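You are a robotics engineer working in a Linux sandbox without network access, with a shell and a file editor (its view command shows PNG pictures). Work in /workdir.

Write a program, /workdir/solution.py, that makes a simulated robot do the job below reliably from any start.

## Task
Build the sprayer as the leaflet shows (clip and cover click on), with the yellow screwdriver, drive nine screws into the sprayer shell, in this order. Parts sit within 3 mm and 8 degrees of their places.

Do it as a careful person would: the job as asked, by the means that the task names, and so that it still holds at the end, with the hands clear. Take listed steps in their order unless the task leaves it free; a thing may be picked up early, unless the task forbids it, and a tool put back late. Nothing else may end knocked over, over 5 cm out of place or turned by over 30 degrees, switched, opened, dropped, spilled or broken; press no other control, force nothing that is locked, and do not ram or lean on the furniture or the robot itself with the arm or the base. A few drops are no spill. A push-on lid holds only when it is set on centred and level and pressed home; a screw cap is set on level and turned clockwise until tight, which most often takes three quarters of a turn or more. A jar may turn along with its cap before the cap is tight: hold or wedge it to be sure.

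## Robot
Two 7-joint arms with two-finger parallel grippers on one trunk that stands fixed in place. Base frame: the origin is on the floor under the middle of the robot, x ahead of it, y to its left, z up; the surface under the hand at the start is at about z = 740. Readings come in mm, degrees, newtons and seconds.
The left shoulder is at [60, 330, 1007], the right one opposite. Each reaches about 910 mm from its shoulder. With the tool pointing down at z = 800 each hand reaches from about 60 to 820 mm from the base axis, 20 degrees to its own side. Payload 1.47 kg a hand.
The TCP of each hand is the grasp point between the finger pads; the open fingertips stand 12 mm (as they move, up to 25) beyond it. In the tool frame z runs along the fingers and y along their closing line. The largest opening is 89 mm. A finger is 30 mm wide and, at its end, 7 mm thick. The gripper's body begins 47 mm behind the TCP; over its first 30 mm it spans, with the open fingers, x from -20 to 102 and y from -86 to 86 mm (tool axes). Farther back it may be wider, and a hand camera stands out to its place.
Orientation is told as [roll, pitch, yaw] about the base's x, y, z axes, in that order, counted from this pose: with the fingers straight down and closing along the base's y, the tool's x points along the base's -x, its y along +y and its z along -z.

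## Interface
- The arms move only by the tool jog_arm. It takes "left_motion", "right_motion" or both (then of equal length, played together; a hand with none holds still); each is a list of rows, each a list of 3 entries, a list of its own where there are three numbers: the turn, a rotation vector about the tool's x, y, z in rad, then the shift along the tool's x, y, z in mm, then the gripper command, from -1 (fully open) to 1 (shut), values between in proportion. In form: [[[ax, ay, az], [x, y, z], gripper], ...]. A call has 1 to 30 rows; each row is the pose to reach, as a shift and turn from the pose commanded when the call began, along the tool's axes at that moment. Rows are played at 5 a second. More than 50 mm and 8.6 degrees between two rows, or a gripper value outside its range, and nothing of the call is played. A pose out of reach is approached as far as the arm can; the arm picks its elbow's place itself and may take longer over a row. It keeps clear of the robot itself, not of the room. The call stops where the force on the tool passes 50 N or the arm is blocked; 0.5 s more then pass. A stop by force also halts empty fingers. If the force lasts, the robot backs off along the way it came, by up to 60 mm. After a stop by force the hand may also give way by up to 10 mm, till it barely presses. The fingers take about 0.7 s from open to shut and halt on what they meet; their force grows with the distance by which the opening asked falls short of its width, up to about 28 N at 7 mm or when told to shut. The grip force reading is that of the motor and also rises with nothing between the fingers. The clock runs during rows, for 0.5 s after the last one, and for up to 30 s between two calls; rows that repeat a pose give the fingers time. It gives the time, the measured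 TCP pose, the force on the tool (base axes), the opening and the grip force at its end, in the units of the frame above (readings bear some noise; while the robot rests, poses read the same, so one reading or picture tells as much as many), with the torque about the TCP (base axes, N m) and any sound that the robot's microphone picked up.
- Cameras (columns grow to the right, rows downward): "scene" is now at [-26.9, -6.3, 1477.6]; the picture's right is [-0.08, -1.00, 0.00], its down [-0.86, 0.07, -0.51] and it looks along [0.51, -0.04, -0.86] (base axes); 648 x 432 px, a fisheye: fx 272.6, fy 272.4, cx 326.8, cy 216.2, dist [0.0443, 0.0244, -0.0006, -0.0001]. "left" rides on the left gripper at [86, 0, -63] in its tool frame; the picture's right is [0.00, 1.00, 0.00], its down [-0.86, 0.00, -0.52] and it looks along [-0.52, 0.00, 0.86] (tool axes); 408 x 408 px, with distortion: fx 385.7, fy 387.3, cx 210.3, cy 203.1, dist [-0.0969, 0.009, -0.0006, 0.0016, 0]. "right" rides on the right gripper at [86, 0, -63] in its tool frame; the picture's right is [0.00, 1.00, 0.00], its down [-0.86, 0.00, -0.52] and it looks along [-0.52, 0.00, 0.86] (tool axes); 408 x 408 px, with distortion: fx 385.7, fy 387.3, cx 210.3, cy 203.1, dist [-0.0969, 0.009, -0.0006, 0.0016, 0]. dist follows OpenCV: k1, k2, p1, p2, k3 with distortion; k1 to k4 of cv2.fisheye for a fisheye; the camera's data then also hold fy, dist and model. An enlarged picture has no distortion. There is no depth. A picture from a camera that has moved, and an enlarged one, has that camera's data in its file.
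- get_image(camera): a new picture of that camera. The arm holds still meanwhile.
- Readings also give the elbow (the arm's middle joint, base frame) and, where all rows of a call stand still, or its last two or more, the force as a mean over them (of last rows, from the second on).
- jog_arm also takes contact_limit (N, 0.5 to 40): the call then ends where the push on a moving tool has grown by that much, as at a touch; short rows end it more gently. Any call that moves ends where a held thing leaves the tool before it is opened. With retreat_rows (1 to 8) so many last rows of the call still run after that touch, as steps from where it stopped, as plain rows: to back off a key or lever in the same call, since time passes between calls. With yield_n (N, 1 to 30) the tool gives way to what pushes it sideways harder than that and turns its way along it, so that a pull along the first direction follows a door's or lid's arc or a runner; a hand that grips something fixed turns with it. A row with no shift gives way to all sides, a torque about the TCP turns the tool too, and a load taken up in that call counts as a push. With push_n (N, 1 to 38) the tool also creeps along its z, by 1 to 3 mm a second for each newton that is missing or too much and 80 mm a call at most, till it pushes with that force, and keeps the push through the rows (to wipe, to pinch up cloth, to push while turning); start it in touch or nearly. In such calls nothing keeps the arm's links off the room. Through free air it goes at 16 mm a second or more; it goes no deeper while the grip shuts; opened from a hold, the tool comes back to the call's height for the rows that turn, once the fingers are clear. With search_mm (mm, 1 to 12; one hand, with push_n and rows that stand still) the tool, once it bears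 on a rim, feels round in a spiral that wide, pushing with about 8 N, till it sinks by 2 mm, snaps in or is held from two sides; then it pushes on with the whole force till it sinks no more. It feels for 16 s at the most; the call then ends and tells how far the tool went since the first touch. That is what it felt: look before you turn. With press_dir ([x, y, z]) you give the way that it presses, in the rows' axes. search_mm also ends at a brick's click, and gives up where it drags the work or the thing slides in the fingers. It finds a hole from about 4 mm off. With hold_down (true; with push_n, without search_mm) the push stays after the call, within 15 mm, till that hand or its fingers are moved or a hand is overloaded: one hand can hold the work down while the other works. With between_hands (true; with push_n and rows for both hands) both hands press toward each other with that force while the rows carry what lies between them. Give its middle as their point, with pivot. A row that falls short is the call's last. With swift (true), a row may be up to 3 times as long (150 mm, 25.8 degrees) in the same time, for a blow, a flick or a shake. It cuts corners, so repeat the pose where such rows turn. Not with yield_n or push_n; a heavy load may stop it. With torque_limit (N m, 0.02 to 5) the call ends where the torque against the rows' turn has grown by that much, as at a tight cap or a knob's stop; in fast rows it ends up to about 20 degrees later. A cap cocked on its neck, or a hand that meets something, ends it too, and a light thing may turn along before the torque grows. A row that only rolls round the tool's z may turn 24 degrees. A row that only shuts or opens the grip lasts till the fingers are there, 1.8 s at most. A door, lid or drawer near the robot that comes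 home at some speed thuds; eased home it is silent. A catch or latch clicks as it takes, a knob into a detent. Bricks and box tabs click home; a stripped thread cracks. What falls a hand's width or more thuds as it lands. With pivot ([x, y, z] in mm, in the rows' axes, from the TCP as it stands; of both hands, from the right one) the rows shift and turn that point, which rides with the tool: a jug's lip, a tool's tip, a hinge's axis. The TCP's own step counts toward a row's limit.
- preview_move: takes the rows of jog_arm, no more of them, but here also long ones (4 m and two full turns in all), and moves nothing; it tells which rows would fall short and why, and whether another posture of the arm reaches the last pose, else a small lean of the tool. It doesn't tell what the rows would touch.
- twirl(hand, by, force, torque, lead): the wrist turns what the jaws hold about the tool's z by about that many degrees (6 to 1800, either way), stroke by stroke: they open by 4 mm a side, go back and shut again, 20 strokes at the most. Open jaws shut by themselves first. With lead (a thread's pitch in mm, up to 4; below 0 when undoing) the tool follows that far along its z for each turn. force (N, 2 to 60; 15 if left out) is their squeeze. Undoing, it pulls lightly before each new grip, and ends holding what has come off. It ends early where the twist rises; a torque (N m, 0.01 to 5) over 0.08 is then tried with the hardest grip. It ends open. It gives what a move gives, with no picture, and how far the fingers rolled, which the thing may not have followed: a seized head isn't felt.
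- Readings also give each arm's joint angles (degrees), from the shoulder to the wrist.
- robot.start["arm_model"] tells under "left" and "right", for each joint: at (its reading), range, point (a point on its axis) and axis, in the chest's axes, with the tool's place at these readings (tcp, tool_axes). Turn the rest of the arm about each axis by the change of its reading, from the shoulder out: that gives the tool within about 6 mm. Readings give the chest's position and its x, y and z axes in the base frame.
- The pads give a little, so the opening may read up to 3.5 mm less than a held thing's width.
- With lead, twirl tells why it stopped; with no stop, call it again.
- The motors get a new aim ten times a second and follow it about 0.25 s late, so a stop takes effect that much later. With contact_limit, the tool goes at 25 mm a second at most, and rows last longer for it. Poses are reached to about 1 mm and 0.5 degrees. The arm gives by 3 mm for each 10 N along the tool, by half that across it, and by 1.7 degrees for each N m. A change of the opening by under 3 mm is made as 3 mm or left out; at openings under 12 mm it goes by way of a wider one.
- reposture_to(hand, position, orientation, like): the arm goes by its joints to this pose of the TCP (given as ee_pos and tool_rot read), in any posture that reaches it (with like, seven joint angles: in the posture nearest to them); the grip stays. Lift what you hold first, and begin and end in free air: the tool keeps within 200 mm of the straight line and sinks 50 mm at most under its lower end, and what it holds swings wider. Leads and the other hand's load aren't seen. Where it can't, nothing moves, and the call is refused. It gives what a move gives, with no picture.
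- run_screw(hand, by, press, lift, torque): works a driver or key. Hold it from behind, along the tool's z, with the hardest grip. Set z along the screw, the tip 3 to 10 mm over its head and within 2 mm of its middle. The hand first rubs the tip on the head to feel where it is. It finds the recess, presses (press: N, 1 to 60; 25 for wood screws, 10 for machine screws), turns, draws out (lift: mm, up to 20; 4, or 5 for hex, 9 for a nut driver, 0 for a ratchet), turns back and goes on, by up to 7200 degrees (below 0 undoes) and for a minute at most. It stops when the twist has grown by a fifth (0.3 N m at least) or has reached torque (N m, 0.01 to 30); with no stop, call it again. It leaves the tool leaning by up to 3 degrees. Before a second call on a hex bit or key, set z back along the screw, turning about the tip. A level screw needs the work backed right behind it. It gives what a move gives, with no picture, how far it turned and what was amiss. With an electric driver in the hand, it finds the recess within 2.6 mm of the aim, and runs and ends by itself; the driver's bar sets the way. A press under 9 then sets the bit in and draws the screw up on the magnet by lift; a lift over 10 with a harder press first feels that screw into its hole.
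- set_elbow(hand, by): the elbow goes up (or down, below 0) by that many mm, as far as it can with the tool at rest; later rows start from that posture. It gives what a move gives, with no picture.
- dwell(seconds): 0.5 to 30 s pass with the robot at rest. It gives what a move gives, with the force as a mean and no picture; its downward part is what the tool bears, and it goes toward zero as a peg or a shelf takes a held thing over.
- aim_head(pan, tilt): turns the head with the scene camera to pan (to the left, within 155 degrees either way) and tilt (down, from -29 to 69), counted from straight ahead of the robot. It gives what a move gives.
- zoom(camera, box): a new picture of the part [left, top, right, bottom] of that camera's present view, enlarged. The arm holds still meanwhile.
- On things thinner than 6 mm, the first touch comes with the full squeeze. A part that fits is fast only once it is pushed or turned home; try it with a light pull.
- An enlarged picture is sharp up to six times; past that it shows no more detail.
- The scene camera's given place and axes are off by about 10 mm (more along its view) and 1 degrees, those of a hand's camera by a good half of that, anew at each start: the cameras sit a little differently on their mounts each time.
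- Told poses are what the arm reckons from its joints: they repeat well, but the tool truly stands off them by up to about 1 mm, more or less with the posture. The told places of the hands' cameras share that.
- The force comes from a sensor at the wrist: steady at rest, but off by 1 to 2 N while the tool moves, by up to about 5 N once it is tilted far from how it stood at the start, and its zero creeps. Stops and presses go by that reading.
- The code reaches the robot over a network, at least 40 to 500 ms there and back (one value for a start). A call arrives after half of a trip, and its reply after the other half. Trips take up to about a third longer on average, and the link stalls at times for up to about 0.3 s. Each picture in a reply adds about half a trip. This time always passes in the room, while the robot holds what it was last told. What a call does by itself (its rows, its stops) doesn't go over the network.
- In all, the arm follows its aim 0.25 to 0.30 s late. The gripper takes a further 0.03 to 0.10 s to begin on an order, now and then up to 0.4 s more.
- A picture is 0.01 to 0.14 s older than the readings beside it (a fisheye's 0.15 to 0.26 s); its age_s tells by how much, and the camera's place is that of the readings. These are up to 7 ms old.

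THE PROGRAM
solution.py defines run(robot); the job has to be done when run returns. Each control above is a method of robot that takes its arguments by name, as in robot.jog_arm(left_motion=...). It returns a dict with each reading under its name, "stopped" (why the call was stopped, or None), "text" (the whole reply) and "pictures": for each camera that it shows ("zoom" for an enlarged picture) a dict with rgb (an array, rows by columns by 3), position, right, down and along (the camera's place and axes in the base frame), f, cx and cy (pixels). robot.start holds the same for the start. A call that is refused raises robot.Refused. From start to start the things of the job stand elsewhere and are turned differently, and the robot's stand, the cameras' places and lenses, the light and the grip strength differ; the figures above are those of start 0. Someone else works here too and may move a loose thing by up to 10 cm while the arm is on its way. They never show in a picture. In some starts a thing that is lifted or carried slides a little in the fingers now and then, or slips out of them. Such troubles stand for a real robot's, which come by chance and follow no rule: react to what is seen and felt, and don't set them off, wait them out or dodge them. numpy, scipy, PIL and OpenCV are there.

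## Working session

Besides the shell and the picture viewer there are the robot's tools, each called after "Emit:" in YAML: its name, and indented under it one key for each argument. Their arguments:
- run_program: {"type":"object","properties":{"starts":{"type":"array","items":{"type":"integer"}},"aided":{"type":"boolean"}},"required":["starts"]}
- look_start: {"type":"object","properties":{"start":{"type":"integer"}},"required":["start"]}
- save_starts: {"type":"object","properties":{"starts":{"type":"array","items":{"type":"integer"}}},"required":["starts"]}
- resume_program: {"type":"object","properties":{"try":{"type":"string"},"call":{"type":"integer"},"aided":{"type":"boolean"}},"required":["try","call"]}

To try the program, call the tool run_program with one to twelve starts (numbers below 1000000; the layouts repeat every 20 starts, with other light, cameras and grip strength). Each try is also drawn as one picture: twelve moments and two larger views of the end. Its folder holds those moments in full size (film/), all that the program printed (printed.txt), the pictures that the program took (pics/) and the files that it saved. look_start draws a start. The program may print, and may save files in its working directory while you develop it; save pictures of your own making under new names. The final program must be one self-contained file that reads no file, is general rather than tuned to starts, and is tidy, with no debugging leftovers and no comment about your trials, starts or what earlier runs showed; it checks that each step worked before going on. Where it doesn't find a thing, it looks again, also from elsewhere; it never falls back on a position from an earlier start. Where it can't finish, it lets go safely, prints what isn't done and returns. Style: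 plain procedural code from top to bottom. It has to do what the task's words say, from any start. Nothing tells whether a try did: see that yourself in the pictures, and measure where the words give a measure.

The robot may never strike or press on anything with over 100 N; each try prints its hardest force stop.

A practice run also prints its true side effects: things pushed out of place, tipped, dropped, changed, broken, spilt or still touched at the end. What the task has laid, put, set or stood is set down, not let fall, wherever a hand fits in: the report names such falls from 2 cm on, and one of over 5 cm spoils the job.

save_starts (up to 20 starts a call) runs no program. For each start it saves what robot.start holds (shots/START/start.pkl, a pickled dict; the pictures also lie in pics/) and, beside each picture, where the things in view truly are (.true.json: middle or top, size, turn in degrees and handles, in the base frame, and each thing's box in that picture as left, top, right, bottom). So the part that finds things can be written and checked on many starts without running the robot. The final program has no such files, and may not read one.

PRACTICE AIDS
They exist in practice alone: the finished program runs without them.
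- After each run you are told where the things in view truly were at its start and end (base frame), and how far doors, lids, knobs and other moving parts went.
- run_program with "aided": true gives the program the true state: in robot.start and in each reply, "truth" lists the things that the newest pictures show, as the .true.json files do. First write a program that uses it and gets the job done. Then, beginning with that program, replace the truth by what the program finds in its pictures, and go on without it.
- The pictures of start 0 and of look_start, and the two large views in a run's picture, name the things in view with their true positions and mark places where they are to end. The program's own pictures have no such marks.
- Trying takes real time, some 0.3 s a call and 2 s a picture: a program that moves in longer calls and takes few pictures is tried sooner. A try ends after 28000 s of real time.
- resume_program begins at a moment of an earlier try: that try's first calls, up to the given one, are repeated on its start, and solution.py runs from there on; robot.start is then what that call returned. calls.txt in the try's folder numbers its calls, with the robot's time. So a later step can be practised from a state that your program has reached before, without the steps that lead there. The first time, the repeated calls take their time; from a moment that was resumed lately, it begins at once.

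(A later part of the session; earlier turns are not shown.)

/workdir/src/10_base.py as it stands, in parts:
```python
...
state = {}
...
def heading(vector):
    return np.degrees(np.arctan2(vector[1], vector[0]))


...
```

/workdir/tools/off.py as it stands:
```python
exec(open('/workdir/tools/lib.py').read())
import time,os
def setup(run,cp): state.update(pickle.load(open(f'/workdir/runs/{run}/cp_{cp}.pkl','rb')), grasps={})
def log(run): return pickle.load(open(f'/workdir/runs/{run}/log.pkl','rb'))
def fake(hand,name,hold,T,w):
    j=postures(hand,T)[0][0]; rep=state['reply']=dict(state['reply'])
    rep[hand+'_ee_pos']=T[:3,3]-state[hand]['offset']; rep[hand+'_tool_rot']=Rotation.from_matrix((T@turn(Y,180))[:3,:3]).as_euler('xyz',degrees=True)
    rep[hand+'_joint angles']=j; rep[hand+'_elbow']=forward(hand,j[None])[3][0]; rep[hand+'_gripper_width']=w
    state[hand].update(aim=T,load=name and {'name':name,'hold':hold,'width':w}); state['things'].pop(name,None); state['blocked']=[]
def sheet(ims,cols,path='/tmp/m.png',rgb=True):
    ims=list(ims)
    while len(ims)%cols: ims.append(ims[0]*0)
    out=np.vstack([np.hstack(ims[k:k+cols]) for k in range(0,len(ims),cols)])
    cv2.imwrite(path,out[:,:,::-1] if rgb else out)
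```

```bash
cd /workdir; python tools/summ.py 052; sed -n 80,200p runs/052_start168/out.txt
```

```text
## 052_start55
   clip | plan clip left False 6.66 31.6 0.0 hold 
   screws | watch cost 12.23 1
   screws | DONE ['screws'] 1170.9 184.54
   screws min 0.36
## 052_start168
   head | watch cost 16.5 1
   head | placed head 1 -0.5 [0.31, 0.11, -0.5]
   clip | spots clip scene [] near [1074.35, 340.24, 748.31]
   clip | TROUBLE no camera can get above the place 256.9
   clip | spots clip scene [] near [1074.35, 340.24, 748.31]
   clip | TROUBLE no camera can get above the place 256.9
   clip | spots clip scene [] near [1074.35, 340.24, 748.31]
   clip | TROUBLE no camera can get above the place 256.9
   clip | spots clip scene [] near [1074.35, 340.24, 748.31]
   clip | TROUBLE no camera can get above the place 256.9
   clip | spots clip scene [] near [1074.35, 340.24, 748.31]
   clip | TROUBLE no camera can get above the place 256.9
   clip | spots clip scene [] near [1074.35, 340.24, 748.31]
   clip | TROUBLE no camera can get above the place 256.9
   clip | spots clip scene [] near [1074.35, 340.24, 748.31]
   clip | TROUBLE no camera can get above the place 256.9
   clip | spots clip scene [] near [1074.35, 340.24, 748.31]
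   clip | TROUBLE no camera can get above the place 256.9
   clip | spots clip scene [] near [1074.35, 340.24, 748.31]
   clip | TROUBLE no camera can get above the place 256.9
   clip | spots clip scene [] near [1074.35, 340.24, 748.31]
   clip | TROUBLE no camera can get above the place 256.9
   clip | spots clip scene [] near [1074.35, 340.24, 748.31]
   clip | TROUBLE no camera can get above the place 256.9
   clip | spots clip scene [] near [1074.35, 340.24, 748.31]
   clip | TROUBLE no camera can get above the place 256.9
   clip | FAILED no camera can get above the place
   clip | DONE ['head'] 256.9 46.52
## 052_start234
   clip | plan clip left False 6.7 31.6 0.0 hold [
   switch | plan switch left False 6.51 20 0.0 hold 
   switch | placed switch 1 0.44 [-0.03, -0.55, 0.39]
   screws | DONE ['screws'] 1108.5 200.89
   screws min 0.35
## 052_start242
   head | inspect head right 0.96 [472.87, -188.84, 749.86] [-152.64, -86.29, 112.19] moved [9.19, 4.57] groun
   head | spots head scene [[538.97, 64.88, 783.0], [553.07, 58.93, 783.0]] near [472.81, -189.2, 748.49]
   head | inspect head right 0.96 [567.01, 65.01, 764.32] [132.88, -59.65, 48.5] moved [33.69, 165.19] ground 
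   head | inspect head left 1.29 [569.03, 87.27, 766.74] [-132.86, -40.46, 95.66] moved [22.59, 67.31] ground 
   head | TROUBLE no plan for head
   head | inspect head left 1.15 [568.87, 74.04, 765.31] [-170.57, -63.51, -104.0] moved [28.12, 136.53] groun
   head | inspect head left 1.34 [547.68, 73.88, 758.16] [0.44, -0.29, -89.71] moved [22.36, 179.92] ground [0
   head | TROUBLE no plan for head
   head | spots head left [[549.1, -75.81, 783.0], [274.41, -94.58, 748.0], [445.41, -197.82, 748.0], [489.95, 5.15, 783.0], [460.07, -133.22, 748.0]] near [472.81, -189.2, 748.49]
   head | inspect head right 0.71 [445.27, -172.39, 751.55] [-171.62, -89.48, 158.89] moved [25.68, 91.2] grou
   head | inspect head right 0.13 [472.84, -143.68, 753.73] [-117.19, -6.37, 98.44] moved [17.47, 135.86] grou
   head | inspect head right 0.99 [537.85, -63.32, 774.92] [165.72, -15.93, -148.04] moved [18.66, 160.88] gro
   head | inspect head right 1.3 [539.65, -72.09, 760.4] [-160.8, 0.33, 179.7] moved [17.23, 122.56] ground [0
   head | TROUBLE no plan for head
   head | inspect head left 0.09 [262.19, -85.44, 755.36] [-179.9, 12.68, 0.04] moved [16.93, 179.91] ground [
   head | inspect head left 1.08 [506.68, 18.47, 767.92] [102.18, -56.24, 149.94] moved [26.16, 155.69] ground
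   head | inspect head right 1.09 [511.16, 37.26, 775.87] [128.03, -76.82, -46.8] moved [20.89, 172.73] ground
   head | inspect head right 0.99 [460.36, -171.43, 756.11] [84.83, -83.41, -36.6] moved [19.2, 89.62] ground 
   head | inspect head right 1.15 [460.43, -170.15, 754.49] [65.05, -83.79, -13.71] moved [2.07, 3.92] ground 
   head | plan head right False 5.3 26 0.0 hold [3
   head | TROUBLE the fingers missed the head 657.8
   head | inspect head right 1.09 [461.11, -171.27, 755.48] [96.77, -80.63, 40.9] moved [1.64, 86.2] ground [0
   head | spots head scene [[607.62, 85.95, 754.15], [538.84, 71.11, 783.0]] near [461.24, -171.5, 755.44]
   head | inspect head left 0.67 [594.35, 67.14, 757.78] [115.03, -0.65, -91.59] moved [23.3, 135.6] ground [0
   head | inspect head left 1.14 [543.72, 87.99, 761.01] [-33.18, 1.11, -91.5] moved [2.22, 0.29] ground [0.0,
   head | TROUBLE no plan for head
   head | spots head left [[547.66, -72.49, 783.0], [554.93, -40.2, 775.65], [432.62, -209.11, 748.0], [526.11, -5.85, 783.0], [275.68, -130.3, 748.0]] near [461.24, -171.5, 755.44
   head | inspect head left 0.61 [439.68, -203.19, 769.17] [-141.02, -66.39, 111.32] moved [23.09, 108.58] gro
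   head | inspect head right 1.02 [556.86, -97.14, 759.0] [-126.47, 1.15, 179.54] moved [35.62, 179.18] ground
   head | inspect head right 1.38 [558.59, -100.87, 758.48] [108.31, 88.36, 36.05] moved [4.19, 92.66] ground 
   head | TROUBLE no plan for head
   head | inspect head right 1.01 [550.21, -32.0, 788.06] [111.34, -57.2, -31.38] moved [15.6, 108.59] ground 
   head | inspect head right 0.93 [549.39, -52.27, 795.56] [92.67, -40.28, -70.29] moved [21.29, 128.09] groun
   head | inspect head right 0.91 [520.39, 1.04, 806.78] [31.67, -53.73, 50.87] moved [25.41, 87.55] ground [0
   head | inspect head right 0.94 [538.63, -2.15, 805.94] [99.95, -63.33, -25.12] moved [19.5, 80.02] ground [
   head | inspect head left 0.09 [262.02, -128.25, 755.45] [-179.89, 12.85, 90.27] moved [15.69, 170.98] groun
   head | inspect head right 0.53 [523.34, -803.31, 766.35] [78.09, -37.72, -0.24] moved [19.01, 90.32] ground
   head | TROUBLE the head has moved 1129.1
   head | inspect head left 0.66 [488.52, 274.88, 762.06] [-111.82, -86.29, -109.45] moved [14.03, 175.96] gro
   head | spots head scene [[469.22, 261.15, 754.12], [607.55, 332.13, 754.12], [613.13, 356.24, 754.12], [607.66, 83.73, 754.15], [536.31, 64.73, 783.0]] near [478.94, 284.7, 759.
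   clip | plan clip right False 7.33 31.6 0.0 hold
   clip | refused
   clip | inspect clip left 1.27 [327.76, 53.2, 748.37] [120.0, 0.32, -0.42] moved [1.14, 0.72] ground [0.03, 
   lamp | seated lamp left 0.84 [0.2, 0.46, 0.03] [0.14, 0.06, 0.22]
   red | placed red 1 0.36 [-0.03, 0.0, 0.37]
   switch | watch cost 10.72 3
   screws | DONE ['screws'] 2269.4 1119.56
   screws min 0.53
## 052_start246
   clip | plan clip right False 6.46 31.6 0.0 hold
   screws | placed driver 1 -0.39 [0.43, -0.79, -0.35]
   screws | DONE ['screws'] 1398.7 174.85
   screws min 0.53
## 052_start248
   head | watch cost 16.19 1
   clip | plan clip right False 9.06 31.6 0.0 hold
   clip | watch cost 11.74 1
   clip | watch cost 8.53 3
   green | watch cost 10.1 4
   switch | watch cost 15.06 1
   cover | seated lamp right 0.89 [-0.2, 0.03, 0.18] [0.19, 0.06, 0.04]
   screws | level False
   screws | watch cost 11.42 1
   screws | level False
   screws | TROUBLE a well of the cover was not made out 1331.9
   screws | level False
   screws | watch cost inf 0
   screws | watch cost inf 0
   screws | watch cost 7.67 3
   screws | well 0 1 depth 4.85
   screws | level False
   screws | DONE ['screws'] 1624.4 250.19
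   screws min 0.54
## 052_start285
   clip | plan clip left False 6.57 31.6 0.0 hold 
   screws | DONE ['screws'] 991.7 141.36
   screws min 0.51
## 052_start305
   clip | plan clip left False 6.57 31.6 0.0 hold 
   clip | TROUBLE the left hand was stopped on its way: stopped in row 14 (left hand): the held thing left the tool; the commanded pose is now the measured one 243.2
   clip | let go: the clip has slipped out of the fingers
   clip | spots clip scene [[340.36, -14.34, 748.0]] near [325.92, -0.71, 785.3]
   black | placed black 1 0.2 [0.16, 0.04, 0.23]
   red | placed red 1 0.29 [0.31, 0.26, 0.32]
   cover | placed cover 1 1.11 [0.27, -0.28, 1.09]
   screws | DONE ['screws'] 1390.7 186.44
   screws min 0.52
## 052_start318
   head | plan head right False 2.07 28 0.0 hold [
   head | refused
   head | via (450, 260, 940) True
   head | watch cost 14.92 1
   clip | plan clip right False 8.08 31.6 0.0 hold
   green | placed green 1 -0.02 [0.6, 0.16, -0.01]
   switch | watch cost 4.97 3
   switch | placed switch 1 -0.09 [0.42, 0.01, -0.08]
   cover | placed cover 1 17.44 [-0.44, 0.21, 17.47]
   cover | placed cover 2 2.04 [0.42, 0.46, 1.98]
   screws | watch cost 5.06 3
   screws | watch cost 6.38 3
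   screws | DONE ['screws'] 1513.7 234.94
   screws min 0.53
  spots clip scene [] near [1074.35, 340.24, 748.31]
TROUBLE no camera can get above the place 256.9 
  spots clip scene [] near [1074.35, 340.24, 748.31]
TROUBLE no camera can get above the place 256.9 
  spots clip scene [] near [1074.35, 340.24, 748.31]
TROUBLE no camera can get above the place 256.9 
  spots clip scene [] near [1074.35, 340.24, 748.31]
TROUBLE no camera can get above the place 256.9 
  spots clip scene [] near [1074.35, 340.24, 748.31]
TROUBLE no camera can get above the place 256.9 
  spots clip scene [] near [1074.35, 340.24, 748.31]
TROUBLE no camera can get above the place 256.9 
  spots clip scene [] near [1074.35, 340.24, 748.31]
TROUBLE no camera can get above the place 256.9 
  spots clip scene [] near [1074.35, 340.24, 748.31]
TROUBLE no camera can get above the place 256.9 
  spots clip scene [] near [1074.35, 340.24, 748.31]
TROUBLE no camera can get above the place 256.9 
  spots clip scene [] near [1074.35, 340.24, 748.31]
TROUBLE no camera can get above the place 256.9 
FAILED no camera can get above the place
DONE ['head'] 256.9 46.52
```

```bash
cd /workdir; head -70 runs/052_start242/out.txt | cut -c1-260; grep -n "head" runs/052_start242/out.txt | tail -30 | cut -c1-240; ls runs/052_start242 | head -40
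```

```text
found shell 7.71
balance scene [0.82, 0.83, 0.84]
reposture left [62.4, 18.6, -50.3, 98.8, 46.9, 76.0, -106.2] [10.13, 12.85, 10.42, 100.18, 31.15, 67.38, -97.03] [537.46, 43.73, 1003.33]
   -> [10.5, 12.8, 10.1, 100.2, 31.1, 67.4, -96.9] (np.float64(0.33568416721524386), np.float64(0.20064185948922417))
balance left [0.72, 0.76, 0.8]
balance right [0.86, 0.85, 0.85]
found nest 0.33000001311302185 [514.0, 2.0, 771.65] -89.87 [10.65, 0.0] next 0.30000001192092896
found cover 6.9
found driver 0.13 [809.83, 476.04, 756.72]
found driver 1.72 [728.5, -185.28, 756.91]
found holder 1.34 [604.01, -189.55, 774.83]
found cell 1.69 [486.39, 398.74, 757.58]
found leaflet 0.5199999809265137 [824.49, 163.68, 0.0] -89.0
found clip 1.87 [687.14, 45.81, 745.81]
found switch 1.66 [304.44, 1.32, 750.41]
found head 0.88 [607.77, 310.47, 759.03]
found head 1.07 [454.49, 272.01, 759.19]
found head 0.86 [575.87, 191.73, 759.65]
found head 1.05 [574.04, 360.0, 760.29]
found head 0.92 [556.09, -659.22, 752.5]
found head 0.74 [524.76, 351.19, 759.08]
found head 0.69 [604.56, -720.04, 753.03]
found head 0.6 [635.69, -754.84, 752.95]
found head 0.62 [552.81, 283.3, 760.21]
found head 1.1 [464.82, -190.23, 754.06]
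found head 0.78 [451.36, 377.33, 759.06]
found head 0.59 [514.09, 286.27, 758.94]
found head 0.61 [502.72, -241.91, 753.89]
CHECKPOINT shell 90 78.5
===== shell 78.5 41.9
CHECKPOINT motor 90 78.5
===== motor 78.5 41.92
reposture left [134.0, -40.6, -115.8, 103.6, -52.8, 68.1, -61.7] [10.62, 21.94, -5.31, 106.92, -12.75, 51.0, -86.05] [613.27, 311.86, 862.76]
   -> [9.8, 21.8, -4.5, 107.1, -13.2, 51.0, -85.7] (np.float64(0.8317488393760997), np.float64(0.0807009166651133))
inspect motor left 1.73 [619.63, 349.92, 760.07] [-106.12, 0.14, 0.0] moved [0.38, 0.2] ground [0.05, 0.14] 
 plan motor left True 1.58 30.5 0.0 hold [0.0, 0.0, 27.95] [0.0, -0.0, -1.0] tool z [-0.0, 0.0, -1.0] goal [563.31, 76.92, 778.65] [0.0, 0.0, 1.0]
  hover 1.7 [0.14, -0.1, -0.0] 0.0
    home [0.3, -0.14, 0.06] 0.32
   lower 5 False off [-0.0, -0.36, 0.24] F [0.0, -0.1, 0.2]
  width 30.8 30.5 28.1 [-0.1, -0.4, 0.9]
   glance motor moved 0.87 share 0.97 None [0.06, 0.7, 0.12] w 30.8
   glance motor moved 0.61 share 0.92 0.97 [0.52, -0.39, -0.73] w 30.8
    home [0.27, 0.16, -0.67] 0.23
   lower 7 False off [0.43, -0.46, 2.17] F [-0.7, 0.7, 3.1]
   placed motor 0 -0.83 [0.53, -0.41, -0.83]
   anchor left 4.04 [0.37, 0.0, -0.34]
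   anchor left 3.94 [0.21, -0.23, -0.17]
 seated motor left 1.63 [0.85, 0.14, 0.0] [0.05, 0.42, -0.0]
CHECKPOINT head 115 146.8
===== head 146.8 45.32
reposture right [125.3, -13.1, -94.9, 134.9, -33.7, 49.6, -66.0] [33.89, 0.9, -4.84, 136.46, -17.31, 43.87, -78.25] [444.67, -156.02, 855.07]
   -> [52.3, 1.0, -23.3, 136.5, -16.7, 43.6, -78.7] (np.float64(0.3675749511163992), np.float64(0.24516354193030002))
   tumbled 0.84 against 0.96
inspect head right 0.96 [472.87, -188.84, 749.86] [-152.64, -86.29, 112.19] moved [9.19, 4.57] ground [0.0, 0.0] 
   TURNED head 3
  spots head scene [[538.97, 64.88, 783.0], [553.07, 58.93, 783.0]] near [472.81, -189.2, 748.49]
   tumbled 1.01 against 0.51
inspect head right 0.96 [567.01, 65.01, 764.32] [132.88, -59.65, 48.5] moved [33.69, 165.19] ground [0.0, 0.0] 
   TURNED head 1
   tumbled 1.34 against 0.78
inspect head left 1.29 [569.03, 87.27, 766.74] [-132.86, -40.46, 95.66] moved [22.59, 67.31] ground [0.0, 0.0] 
TROUBLE no plan for head
   tumbled 1.2 against 0.98
inspect head left 1.15 [568.87, 74.04, 765.31] [-170.57, -63.51, -104.0] moved [28.12, 136.53] ground [0.0, 0.0] 
   tumbled 1.23 against 1.34
inspect head left 1.34 [547.68, 73.88, 758.16] [0.44, -0.29, -89.71] moved [22.36, 179.92] ground [0.99, 0.41] 
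   TURNED head 1
TROUBLE no plan for head
  spots head left [[549.1, -75.81, 783.0], [274.41, -94.58, 748.0], [445.41, -197.82, 748.0], [489.95, 5.15, 783.0], [460.07, -133.22, 748.0]] near [472.81, -189.2, 748.49]
reposture right [106.4, -16.8, -74.9, 138.2, -36.3, 52.8, -63.6] [34.06, -4.46, -4.38, 139.84, -17.36, 45.93, -77.99] [425.15, -163.53, 869.16]
145:inspect head right 0.94 [538.63, -2.15, 805.94] [99.95, -63.33, -25.12] moved [19.5, 80.02] ground [0.0, 0.0] 
146:   TURNED head 2
148:inspect head left 0.09 [262.02, -128.25, 755.45] [-179.89, 12.85, 90.27] moved [15.69, 170.98] ground [0.0, 0.0] 
149:found head 1.04 [464.36, -189.57, 754.01]
150:found head 0.65 [502.64, -240.9, 753.89]
151:found head 1.09 [453.72, 272.46, 759.26]
152:found head 0.9 [575.86, 191.82, 759.67]
153:found head 1.11 [534.62, -796.52, 752.64]
154:found head 0.62 [610.86, -711.5, 753.12]
155:found head 0.54 [564.93, 349.98, 759.94]
156:found head 0.9 [555.79, -659.04, 752.54]
157:found head 0.61 [635.52, -753.96, 752.89]
158:found head 0.93 [488.13, -791.06, 753.78]
159:found head 0.62 [525.19, 355.03, 759.35]
160:found head 0.6 [552.45, 283.15, 760.23]
161:found head 0.78 [451.53, 377.49, 758.98]
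165:inspect head right 0.53 [523.34, -803.31, 766.35] [78.09, -37.72, -0.24] moved [19.01, 90.32] ground [0.0, 0.0] 
166:inspect head left 1.74 [478.83, 284.67, 758.98] [-43.62, -0.28, -0.57] moved [27.93, 179.88] ground [0.13, 0.64] 
170:inspect head left 1.58 [478.94, 284.7, 759.13] [-43.51, -0.6, 0.17] moved [0.11, 0.63] ground [0.02, 0.62] 
171: plan head left True 1.23 26 0.0 hold [-0.0, 0.0, 22.24] [0.0, 0.0, -1.0] tool z [0.0, -0.0, -1.0] goal [563.39, 41.52, 778.65] [0.0, 0.0, 1.0]
173:TROUBLE the head has moved 1129.1 
175:inspect head left 0.66 [488.52, 274.88, 762.06] [-111.82, -86.29, -109.45] moved [14.03, 175.96] ground [0.0, 0.0] 
176:  spots head scene [[469.22, 261.15, 754.12], [607.55, 332.13, 754.12], [613.13, 356.24, 754.12], [607.66, 83.73, 754.15], [536.31, 64.73, 783.0]] near [478.94, 284.7, 759.12]
177:inspect head left 1.77 [468.94, 256.27, 759.05] [-41.54, -0.32, 0.05] moved [6.94, 41.54] ground [0.06, 0.33] 
178: plan head left True 1.24 26 0.0 hold [-0.0, 0.0, 22.24] [0.0, 0.0, -1.0] tool z [0.0, -0.0, -1.0] goal [563.39, 41.52, 778.65] [0.0, 0.0, 1.0]
183:   glance head moved 0.71 share 0.95 None [-0.01, 0.29, 0.31] w 26.0
184:   glance head moved 0.71 share 0.97 0.95 [-0.17, 0.27, -0.54] w 26.0
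187:   placed head 0 -0.83 [0.37, 0.15, -0.83]
190: seated head left 1.53 [0.13, -0.29, 0.0] [0.3, -0.67, -0.43]
427: seated head left 1.69 [0.32, 0.07, 0.0] [0.49, -0.33, -0.17]
calls.txt
cp_black.pkl
cp_cell.pkl
cp_clip.pkl
cp_cover.pkl
cp_filter.pkl
cp_green.pkl
cp_head.pkl
cp_jet.pkl
cp_lamp.pkl
cp_motor.pkl
cp_red.pkl
cp_screws.pkl
cp_shell.pkl
cp_switch.pkl
film
film.png
log.pkl
out.txt
pics
printed.txt
solution.py
```

```bash
cd /workdir; sed -n 1,140p src/10_base.py
```

```text
"""Builds the sprayer after its leaflet and drives the nine screws.

Poses are 4 x 4 matrices in the base frame, lengths are in mm and angles in degrees.
"""
import cv2
import numpy as np
from scipy.ndimage import maximum_filter1d
from scipy.optimize import least_squares
from scipy.spatial import ConvexHull, cKDTree
from scipy.spatial.transform import Rotation

HANDS = ("left", "right")
SIDE = {"left": 1, "right": -1}
X, Y, Z = np.eye(3)

state = {}


class Trouble(Exception):
    """A step did not work."""


class Missing(Trouble):
    """A whole search for a thing came to nothing."""


# ---------------------------------------------------------------- poses

def shift(*xyz):
    pose = np.eye(4)
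    pose[:3, 3] = np.ravel(xyz)
    return pose


def turn(axis, degrees=None):
    """A turn about an axis, or by a rotation vector in radians where no angle is given."""
    vector = np.asarray(axis, float)
    if degrees is not None:
        vector = vector / np.linalg.norm(vector) * np.radians(degrees)
    pose = np.eye(4)
    pose[:3, :3] = cv2.Rodrigues(vector)[0]
    return pose


def inverse(pose):
    out = np.eye(4)
    out[:3, :3] = pose[:3, :3].T
    out[:3, 3] = -pose[:3, :3].T @ pose[:3, 3]
    return out


def apply(pose, points):
    return np.asarray(points, float) @ pose[:3, :3].T + pose[:3, 3]


def rotation_vector(pose):
    return Rotation.from_matrix(pose[:3, :3]).as_rotvec()


def nudge(step):
    """The pose of a small step: a rotation vector, then a shift."""
    return shift(step[3:6]) @ turn(step[:3])


def gap(a, b):
    """Distance and angle between two poses."""
    step = inverse(a) @ b
    return np.linalg.norm(step[:3, 3]), np.degrees(np.linalg.norm(rotation_vector(step)))


def blend(a, b, share):
    """The pose that lies a share of the way from a to b."""
    first = rotation_vector(a)
    return shift((1 - share) * a[:3, 3] + share * b[:3, 3]) @ turn(first) @ turn(share * rotation_vector(turn(-first) @ b))


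def heading(vector):
    return np.degrees(np.arctan2(vector[1], vector[0]))


def swing(a, b):
    """The shortest turn that takes direction a to direction b."""
    axis = np.cross(a, b)
    sine = np.linalg.norm(axis)
    return turn(axis / max(sine, 1e-9) * np.arctan2(sine, np.dot(a, b)))


def raised(pose, by):
    return shift(0, 0, by) @ pose


def pointing_down(yaw, tilt=0.0):
    """A tool orientation; a positive tilt turns the hand's camera towards the vertical."""
    return turn(Z, yaw) @ turn(Y, 180 + tilt)


# ---------------------------------------------------------------- arm kinematics

def forward(hand, joints):
    """Tool places, tool axes, Jacobians and elbow places for rows of joint angles."""
    model = state["arm_model"][hand]
    axes = np.tile(np.eye(3), (len(joints), 1, 1))
    offset = np.zeros((len(joints), 3))
    lines, points = [], []
    for j in range(7):
        axis = np.array(model["axis"][j]) / np.linalg.norm(model["axis"][j])
        point = np.array(model["point"][j])
        lines.append(axes @ axis)
        points.append(axes @ point + offset)
        cross = np.cross(np.eye(3), axis)
        angle = np.radians(joints[:, j] - model["at"][j])[:, None, None]
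        axes = axes @ (np.eye(3) + np.sin(angle) * cross + (1 - np.cos(angle)) * (cross @ cross))
        offset = points[-1] - axes @ point
    tcp = axes @ np.array(model["tcp"]) + offset
    lines, points = np.stack(lines, 2), np.stack(points, 2)
    jacobian = np.concatenate([np.cross(lines, tcp[:, :, None] - points, axis=1), 200 * lines], 1)
    return tcp + state["chest"], axes @ np.array(model["tool_axes"]).T, jacobian, points[:, :, 3] + state["chest"]


def converge(hand, poses, joints, rounds):
    """Moves rows of joint angles towards the poses. The last joint is left to turn without end."""
    low, high = np.array(state["arm_model"][hand]["range"]).T + [[6], [-6]]
    low[3], low[6], high[6] = 38, -np.inf, np.inf
    for _ in range(rounds):
        tcp, axes, jacobian, _ = forward(hand, joints)
        twist = Rotation.from_matrix(poses[:, :3, :3] @ axes.transpose(0, 2, 1)).as_rotvec()
        error = np.hstack([poses[:, :3, 3] - tcp, 200 * twist])
        damped = jacobian @ jacobian.transpose(0, 2, 1) + 50 * np.eye(6)
        step = np.degrees(jacobian.transpose(0, 2, 1) @ np.linalg.solve(damped, error[:, :, None]))[:, :, 0]
        step /= np.maximum(1, np.abs(step).max(1, keepdims=True) / 25)
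        joints = np.clip(joints + step, low, high)
    return joints, np.linalg.norm(error, axis=1)


def postures(hand, poses):
    """Elbow-up joint angles for each pose, and how easy it is (below 0: out of reach)."""
    poses = np.array(poses).reshape(-1, 4, 4)
    wrist = poses[:, :3, 3] - 250 * poses[:, :3, 2] - state["arm_model"][hand]["point"][0]
    joints = np.tile([0.0, 25, 0, 95, 0, 60, 0], (len(poses), 1))
    joints[:, 0] = state["arm_model"][hand]["axis"][0][2] * heading(wrist.T)
```

```bash
cd /workdir; cat > /tmp/a.py <<'E'
exec(open('/workdir/tools/off.py').read())
setup('052_start242','shell')
V=state['first survey']
print(len(V), V[0]['rgb'].shape)
sheet([cv2.resize(v['rgb'],None,fx=0.6,fy=0.6,interpolation=cv2.INTER_AREA) for v in V],4)
for k,p in state['things'].items(): print(k,p[:3,3].round(),round(heading(p[:3,0])))
E
python /tmp/a.py; sed -n 140,442p src/10_base.py | grep -n "def \|^[A-Z_]* =" ; cat src/15_models.py | head -130
```

```text
10 (648, 648, 3)
shell [503.   0. 772.] -90
nest [503.   0. 772.] -90
cover [ 462. -274.  754.] -131
driver [ 729. -185.  757.] 131
holder [ 604. -190.  775.] 91
cell [486. 399. 757.] -106
black [448. 352. 762.] -106
lamp [516. 234. 761.] -106
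red [496. 338. 762.] -106
filter [555. 369. 758.] -106
motor [619. 350. 760.] -106
jet [538. 311. 755.] -106
green [581. 219. 763.] -106
board [525. 306. 746.] -106
clip [687.  46. 746.] -166
switch [304.   1. 750.] 156
head [ 465. -190.  754.] 74
16:def call(control, **arguments):
29:def reading(hand, name):
33:def tool(hand):
39:def rows_of(hand, poses):
44:def play(hand, poses, **options):
67:def nearest_on_way(way, pose):
72:def between(a, b, step=45.0, angle=8.0, extra_twist=0.0):
87:def through(poses, step=45.0):
91:def move(hand, goal, step=45.0, **options):
95:def home_in(hand, goal):
105:def set_opening(hand, width):
114:def follow(hand, poses):
124:def ground_tracks(hand, goal, extra_twist):
138:def way_to(hand, goal):
152:def clear_way_to(hand, goal):
160:def reposture(hand, pose):
175:def rise(hand, room):
184:def travel(hand, goal):
208:def parking(hand):
212:def park(hand):
216:def other(hand):
222:def told_pose(picture):
229:def camera_pose(camera):
235:def pixel_in_frame(camera, point):
249:def look(camera, point, field):
263:def project(view, points):
268:def in_sight(view, points):
273:def on_level(view, pixels, height):
281:def scale_at(view, point):
285:def viewpoint(hand, point, distance, yaw, tilt):
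291:def begin(robot):


# ---------------------------------------------------------------- the sprayer
# Each part's axes are those of the shell once it is in: x towards the tip, y away from the grip, z up.

TABLE = 740.0
SHELL_MIDDLE = 31.65
NOSE = 91.0
LEAFLET = (420, 193, 265)
BOSSES = np.array([[-100, 81.5, 17.4], [-100, 38.5, 17.4], [-12, 79.5, 20.4], [98, 80.5, 17.6], [98, 39.5, 17.6],
                   [-83, 20, 16.2], [-9, 20, 16.2], [-83, -81, 16.2], [-13, -81, 16.2]])
BOSS_GROUPS = [[0, 1, 5], [2, 6], [3, 4], [7, 8]]

ACROSS = turn(Z, 90)
SHAPES = {
    "motor": [lathe("black", [(-15.5, 11.4), (-14.9, 12), (-8.9, 12)]), lathe("steel", [(-8.9, 12), (14.1, 12), (15, 11.1)]),
              lathe("brass", [(16, 2.8), (17, 2.8)]), lathe("brass", [(17, 1), (20.2, 1)])],
    "head": [block("black", (-14, 7), (-13, 13), (-13, 13), 1.5), block("light", (7, 14), (-13, 13), (-13, 13), 1.4),
             solid("light", [[x, y, z] for x, y in ((-3.4, 6.4), (-3.4, -6.4), (4, 0)) for z in (12, 13.1)]),
             block("light", (-10.2, -3.4), (-2.2, 2.2), (12, 13.1))],
    "clip": [block("orange", (-6, 6), (-16, 16), (6, 8.5), 0.6)]
            + [solid("orange", [[x, side * y, z] for x in (-6, 6)
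                                for y, z in ((12.6, 6), (15.8, 6), (15.8, -8.4), (13.6, -8.4), (12.6, -7))]) for side in (-1, 1)],
    "filter": [lathe("yellow", [(-15, 9.3), (-14.3, 9.9), (14.3, 9.9), (15, 9.3)]), lathe("light", [(-18, 2), (18, 2)])],
    "green": [block("green", (-17, 17), (-0.8, 0.8), (-15, 15)), block("light", (4, 10), (-5, -0.8), (-11, -4), 0.3),
              block("black", (-8, 2), (-2.5, -0.8), (-9, -1))]
             + [block("brass", (x - 1.5, x + 1.5), (-0.9, -0.7), (8, 13)) for x in np.linspace(-12.5, 12.5, 6)],
    "jet": [lathe("brass", [(-11, 6.2), (-10.2, 7), (10.2, 7), (11, 6.2)]), lathe("brass", [(11, 3.1), (30.3, 3.1), (33, 1.8)])],
    "lamp": [block("blue", (-0.8, 0.8), (-16, 16), (1.5, 13))]
            + [block("blue", (-0.8, 0.8), (4.4 * side, 16 * side), (-13, 1.5)) for side in (-1, 1)]
            + [block("light", (0.8, 1.8), (y * side - 2, y * side + 2), (z - 2, z + 2))
               for y, z in ((4, 8), (9.5, 2), (8.5, -6)) for side in (-1, 1)],
    "black": [block("black", (-8, 8), (-2.25, 2.25), (-14, 13.7), 0.6), block("light", (-2.8, 2.8), (-2.5, 2.5), (-2.2, 14))],
    "red": [block("red", (-8, 8), (-2.25, 2.25), (-14, 13.7), 0.6), block("light", (-2.8, 2.8), (-2.5, 2.5), (-2.2, 14))],
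    "cell": [lathe("purple", [(-32.3, 8), (-31.3, 9), (22.7, 9)], ACROSS), lathe("light", [(22.7, 9), (31.3, 9), (32.3, 8)], ACROSS)],
    "switch": [block("teal", (-10, 10), (-3.2, 3.2), (-10.5, 8.8), 0.4), block("light", (-3, 3), (-1.6, 1.6), (8.8, 10.6), 0.3)],
    "driver": [lathe("yellow", [(-91, 14), (-88, 17), (-77, 17)]), lathe("black", [(-77, 17), (-9, 17)]),
               lathe("yellow", [(-9, 17), (41, 17), (55, 8)]), lathe("light", [(55, 5.5), (60, 5.5), (65, 2)]),
               lathe("light", [(65, 1.9), (91, 1.9)])],
    "holder": [lathe("black", [(-35, 34), (-29, 34)], turn(Y, -90)), lathe("black", [(-29, 22), (35, 22)], turn(Y, -90))],
    "cover": [arch("light", (-111, -94), 60, 30, -13.5, 24), arch("light", (-94, 2), 60, 32.5, -13.5, 27),
              arch("light", (2, 111), 60, 30, -13.5, 24), block("light", (-92, -56), (-80, 32), (-13.5, 6.5)),
              block("light", (-17, -2), (-80, 32), (-13.5, 6.5)), block("light", (-56, -17), (12, 32), (-13.5, 6.5)),
              solid("light", [[-47 + side * x, y, z] for side in (-1, 1) for z in (-13.5, 6.5)
                              for x, y in ((45, -72), (45, -80), (43.5, -86), (39, -90.5), (33, -92))])],
}
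WELLS = np.column_stack([BOSSES[:, :2], [7.5, 7.5, 10.5, 7.5, 7.5, 6.5, 6.5, 6.5, 6.5]])

# The cover has next to no play towards the shell's nose piece, so it is set on a little to the rear.
COVER_LEAD_IN = (-0.6, 0, 0)
WELL_DEPTH = 8.0
WELL_ORDER = [6, 8, 7, 5, 1, 0, 2, 3, 4]
PRESS_POINTS = {"clip": [(0, 0, 8.5)] * 3, "cover": [(-20, 60, 13.5), (-40, 24, 6.5), (20, 60, 10.5)]}

# Where each part sits in the shell, in the order of the leaflet, and where it waits on the parts board.
SEATS = {"motor": (-76.5, 60, 7), "head": (-41.1, 60, 7), "clip": (-76.5, 60, 12.5), "filter": (38.9, 60, 7),
         "green": (-2.2, 60, 5.7), "jet": (72.9, 60, 7), "lamp": (90.4, 60, 9.5), "black": (-75.2, -65.8, 5.4),
         "red": (-75.2, 5.9, 5.4), "cell": (-75.2, -30, 8.8), "switch": (-37.2, 21.4, 8.8), "cover": (0, 0, 19.5)}
UNLATCHED = [name for name in SEATS if name not in ("motor", "clip", "cover")]
CRADLES = {"motor": (-68, 78, 14), "filter": (-68, 11, 12), "green": (68, 78, 17), "jet": (-8, 11, 9), "lamp": (72, 11, 15),
           "red": (-22, -37, 16), "black": (-22, -87, 16), "cell": (-78, -63.5, 11)}

SHAPES["board"] = [block("light", (-110, 110), (-112.5, 112.5), (-6, 0))] + [
    piece for pose, rows in (
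        (shift(-68, 78, 0), posts(12.8, 12.2, 14.5, 12)), (shift(0, 78, 0), posts(11.2, 13.2, 15.6, 11)),
        (shift(68, 78, 0), posts(14.2, 1, 3, 11)), (shift(-68, 11, 0), posts(12.3, 10.2, 12.7, 11)),
        (shift(-8, 11, 0), posts(8.3, 7.2, 9.7, 8.5)), (shift(72, 11, 0) @ ACROSS, posts(13.3, 1, 3, 11)),
        (shift(-22, -37, 0), posts(5, 2.6, 4.5, 11)), (shift(-22, -87, 0), posts(5, 2.6, 4.5, 11)),
        (shift(-78, -63.5, 0) @ ACROSS, posts(29.8, 9.2, 11.8, 10.5)), (shift(28, -60, 0), posts(7, 3.3, 5.3, 11)))
    for piece in ribs(rows, pose, 0)]
SHAPES["shell"] = ribs([
    (-111, 111, 34, 86, -4), (-111, 111, 84, 92.5, 6), (-111, 111, 27, 36, 6), (-111, -106, 29, 91, 6), (106, 111, 29, 91, 6),
    (111, 118, 36, 84, 16), (45, 75, 17, 34, 20), (-93, -2, -91, 30, -4), (-93, -89.5, -91, 30, 6), (-5.5, -2, -91, 30, 6),
    (-93, -2, -91, -87.5, 6), (-60.5, -56.5, -72, 14, 6), (-18, -14, -72, 14, 6), (-58, -16, 12, 16.5, 6), (-58, -16, -74, -70, 6),
    (-43.5, -37, 84, 87, 11), (46.5, 53, 84, 87, 11), (21.5, 28, 33, 36, 11), (-90, -87, -76.5, -70, 11),
    (-49, -42, -88, -85, 11), (-8.5, -5, -32, -25, 11),
    (-94.3, -92, 54, 66, 4), (-61, -55, 54, 66, 4), (-27, -15, 54, 66, 5), (10.5, 24, 54, 66, 5), (54, 62, 54, 66, 4),
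    (84, 86.2, 54, 66, 3), (-85, -68, 73, 77, 5), (-85, -68, 43, 47, 5), (87.5, 93.4, 71.9, 78.2, 9), (87.5, 93.4, 41.8, 48.1, 9),
    (-85.5, -65, 1.5, 10.2, 5), (-85.5, -65, -70.2, -61.5, 5), (-49.5, -25, 16, 27, 6)], np.eye(4), -20) + [
    piece for pose, rows in (
        (shift(-76.5, 60, 0), posts(12.8, 12.2, 14.8, 6) + posts(7, 12.9, 17, 9)), (shift(-41.1, 60, 0), posts(11.2, 13.2, 15.8, 3)),
        (shift(38.9, 60, 0), posts(12.3, 10.2, 12.8, 6)), (shift(72.9, 60, 0), posts(8.3, 7.2, 9.8, 7)),
        (shift(-75.2, -30, 0) @ ACROSS, posts(29.8, 9.2, 12, 9)))
    for piece in ribs(rows, pose, -20)] + [
    lathe("light", [(-20, 2.7), (z + 0.5, 2.7)], shift(x, y, 0) @ turn(Y, -90)) for x, y, z in BOSSES]
STOPS = ribs([(*row, 5.2) for row in (
    (-121, -111.3, 45.2, 74.8), (113.2, 122.8, 45.5, 75), (-69.7, -40.2, 93.1, 102.9), (60.4, 90.1, 92.3, 101.9),
    (82.4, 105, 18.6, 28.9), (-103, -93.5, -64.7, -40.2), (-1.6, 8.5, -64.7, -40.2), (-59.5, -30.1, -102, -92.3))],
    np.eye(4), -25.5, "black")
SHAPES["nest"] = ribs([(-127.4, 127.8, -107.4, 110, -25.5)], np.eye(4), -SHELL_MIDDLE) + STOPS + ribs(
    [(-84.7, -75.2, 48.3, 71.7, -20.2), (85.3, 94.8, 48.4, 71.9, -20.2), (-84.6, -9.8, -87.7, -76.2, -14.5)], np.eye(4), -25.5, "black")

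# The two halves of the housing are recognised by their screw holes.
MARKS = {"shell": BOSSES, "cover": WELLS}
HOLE_RADII = {"shell": 1.0, "cover": 3.2}

# Along which of its axes the fingers may close on a thing, and how wide it is there.
GRIPS = {"motor": [(X, 30.5), (Y, 24)], "head": [(Y, 26), (X, 28), (Z, 26)], "clip": [(X, 12), (Y, 31.6)],
         "filter": [(X, 30), (Y, 19.8)], "green": [(Y, 1.6), (X, 34), (Z, 30)], "jet": [(Y, 14)],
         "lamp": [(X, 1.6), (Y, 32), (Z, 26)], "black": [(Y, 4.5), (X, 16), (Z, 28)], "red": [(Y, 4.5), (X, 16), (Z, 28)],
         "cell": [(X, 18)], "switch": [(Y, 6.4), (X, 20)], "driver": [(Y, 34)], "cover": [(X, 15)], "shell": [(X, 15)]}

# A circuit board that has fallen flat is pinched by its edges, with the fingertips on the bench; there it counts as this thick.
SLABS = {"green": [block("green", (-17, 17), (-3, 3), (-15, 15))], "lamp": [block("blue", (-3, 3), (-16, 16), (-13, 13))]}

# The big things are taken by a piece near their centre of weight: the grip's front bar, and the driver's waist.
HANDLES = {"cover": ([block("light", (-7.5, 7.5), (-16, 16), (-10, 10))], (-9.5, -20, -3.5)),
           "shell": ([block("light", (-7.5, 7.5), (-16, 16), (-9, 10))], (-9.5, -20, -4)), "driver": ([], (-20, 0, 0))}
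FIXTURES = ("shell", "nest", "holder", "driver", "cover")
ROLL_AXES = {"motor": X, "filter": X, "jet": X, "cell": Y, "driver": X}
REVERSIBLE = ("clip", "switch", "filter", "black", "red")

# Turns after which a part shows the same outline, so that only its button or its arrow tells them apart.
LOOKALIKES = {"switch": [shift(0, 0, -0.85) @ turn(Y, angle) @ shift(0, 0, 0.85) for angle in (90, 180, 270)],
              "head": [turn(X, angle) for angle in (90, 180, 270)]}

# The ways in which a thing can lie: as in the shell, on an end, on a side, or upside down.
UPRIGHT, OVER = np.eye(4), turn(X, 180)
ON_REAR, ON_FRONT, ON_LEFT, ON_RIGHT = turn(Y, -90), turn(Y, 90), turn(X, -90), turn(X, 90)
LIES = {
    "motor": [UPRIGHT, ON_REAR, ON_FRONT], "filter": [UPRIGHT, ON_REAR], "jet": [UPRIGHT, ON_REAR], "cell": [UPRIGHT],
    "head": [UPRIGHT, ON_LEFT, ON_RIGHT, OVER, ON_REAR, ON_FRONT], "clip": [UPRIGHT, ON_REAR, OVER, ON_LEFT],
    "green": [UPRIGHT, ON_LEFT, turn(X, 102), turn(Y, -10) @ ON_RIGHT], "lamp": [UPRIGHT, ON_REAR, ON_FRONT],
    "black": [UPRIGHT, ON_LEFT, ON_REAR, OVER], "red": [UPRIGHT, ON_LEFT, ON_REAR, OVER],
    "switch": [UPRIGHT, ON_LEFT, ON_REAR], "driver": [UPRIGHT], "cover": [UPRIGHT], "shell": [], "holder": [UPRIGHT],
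}
```

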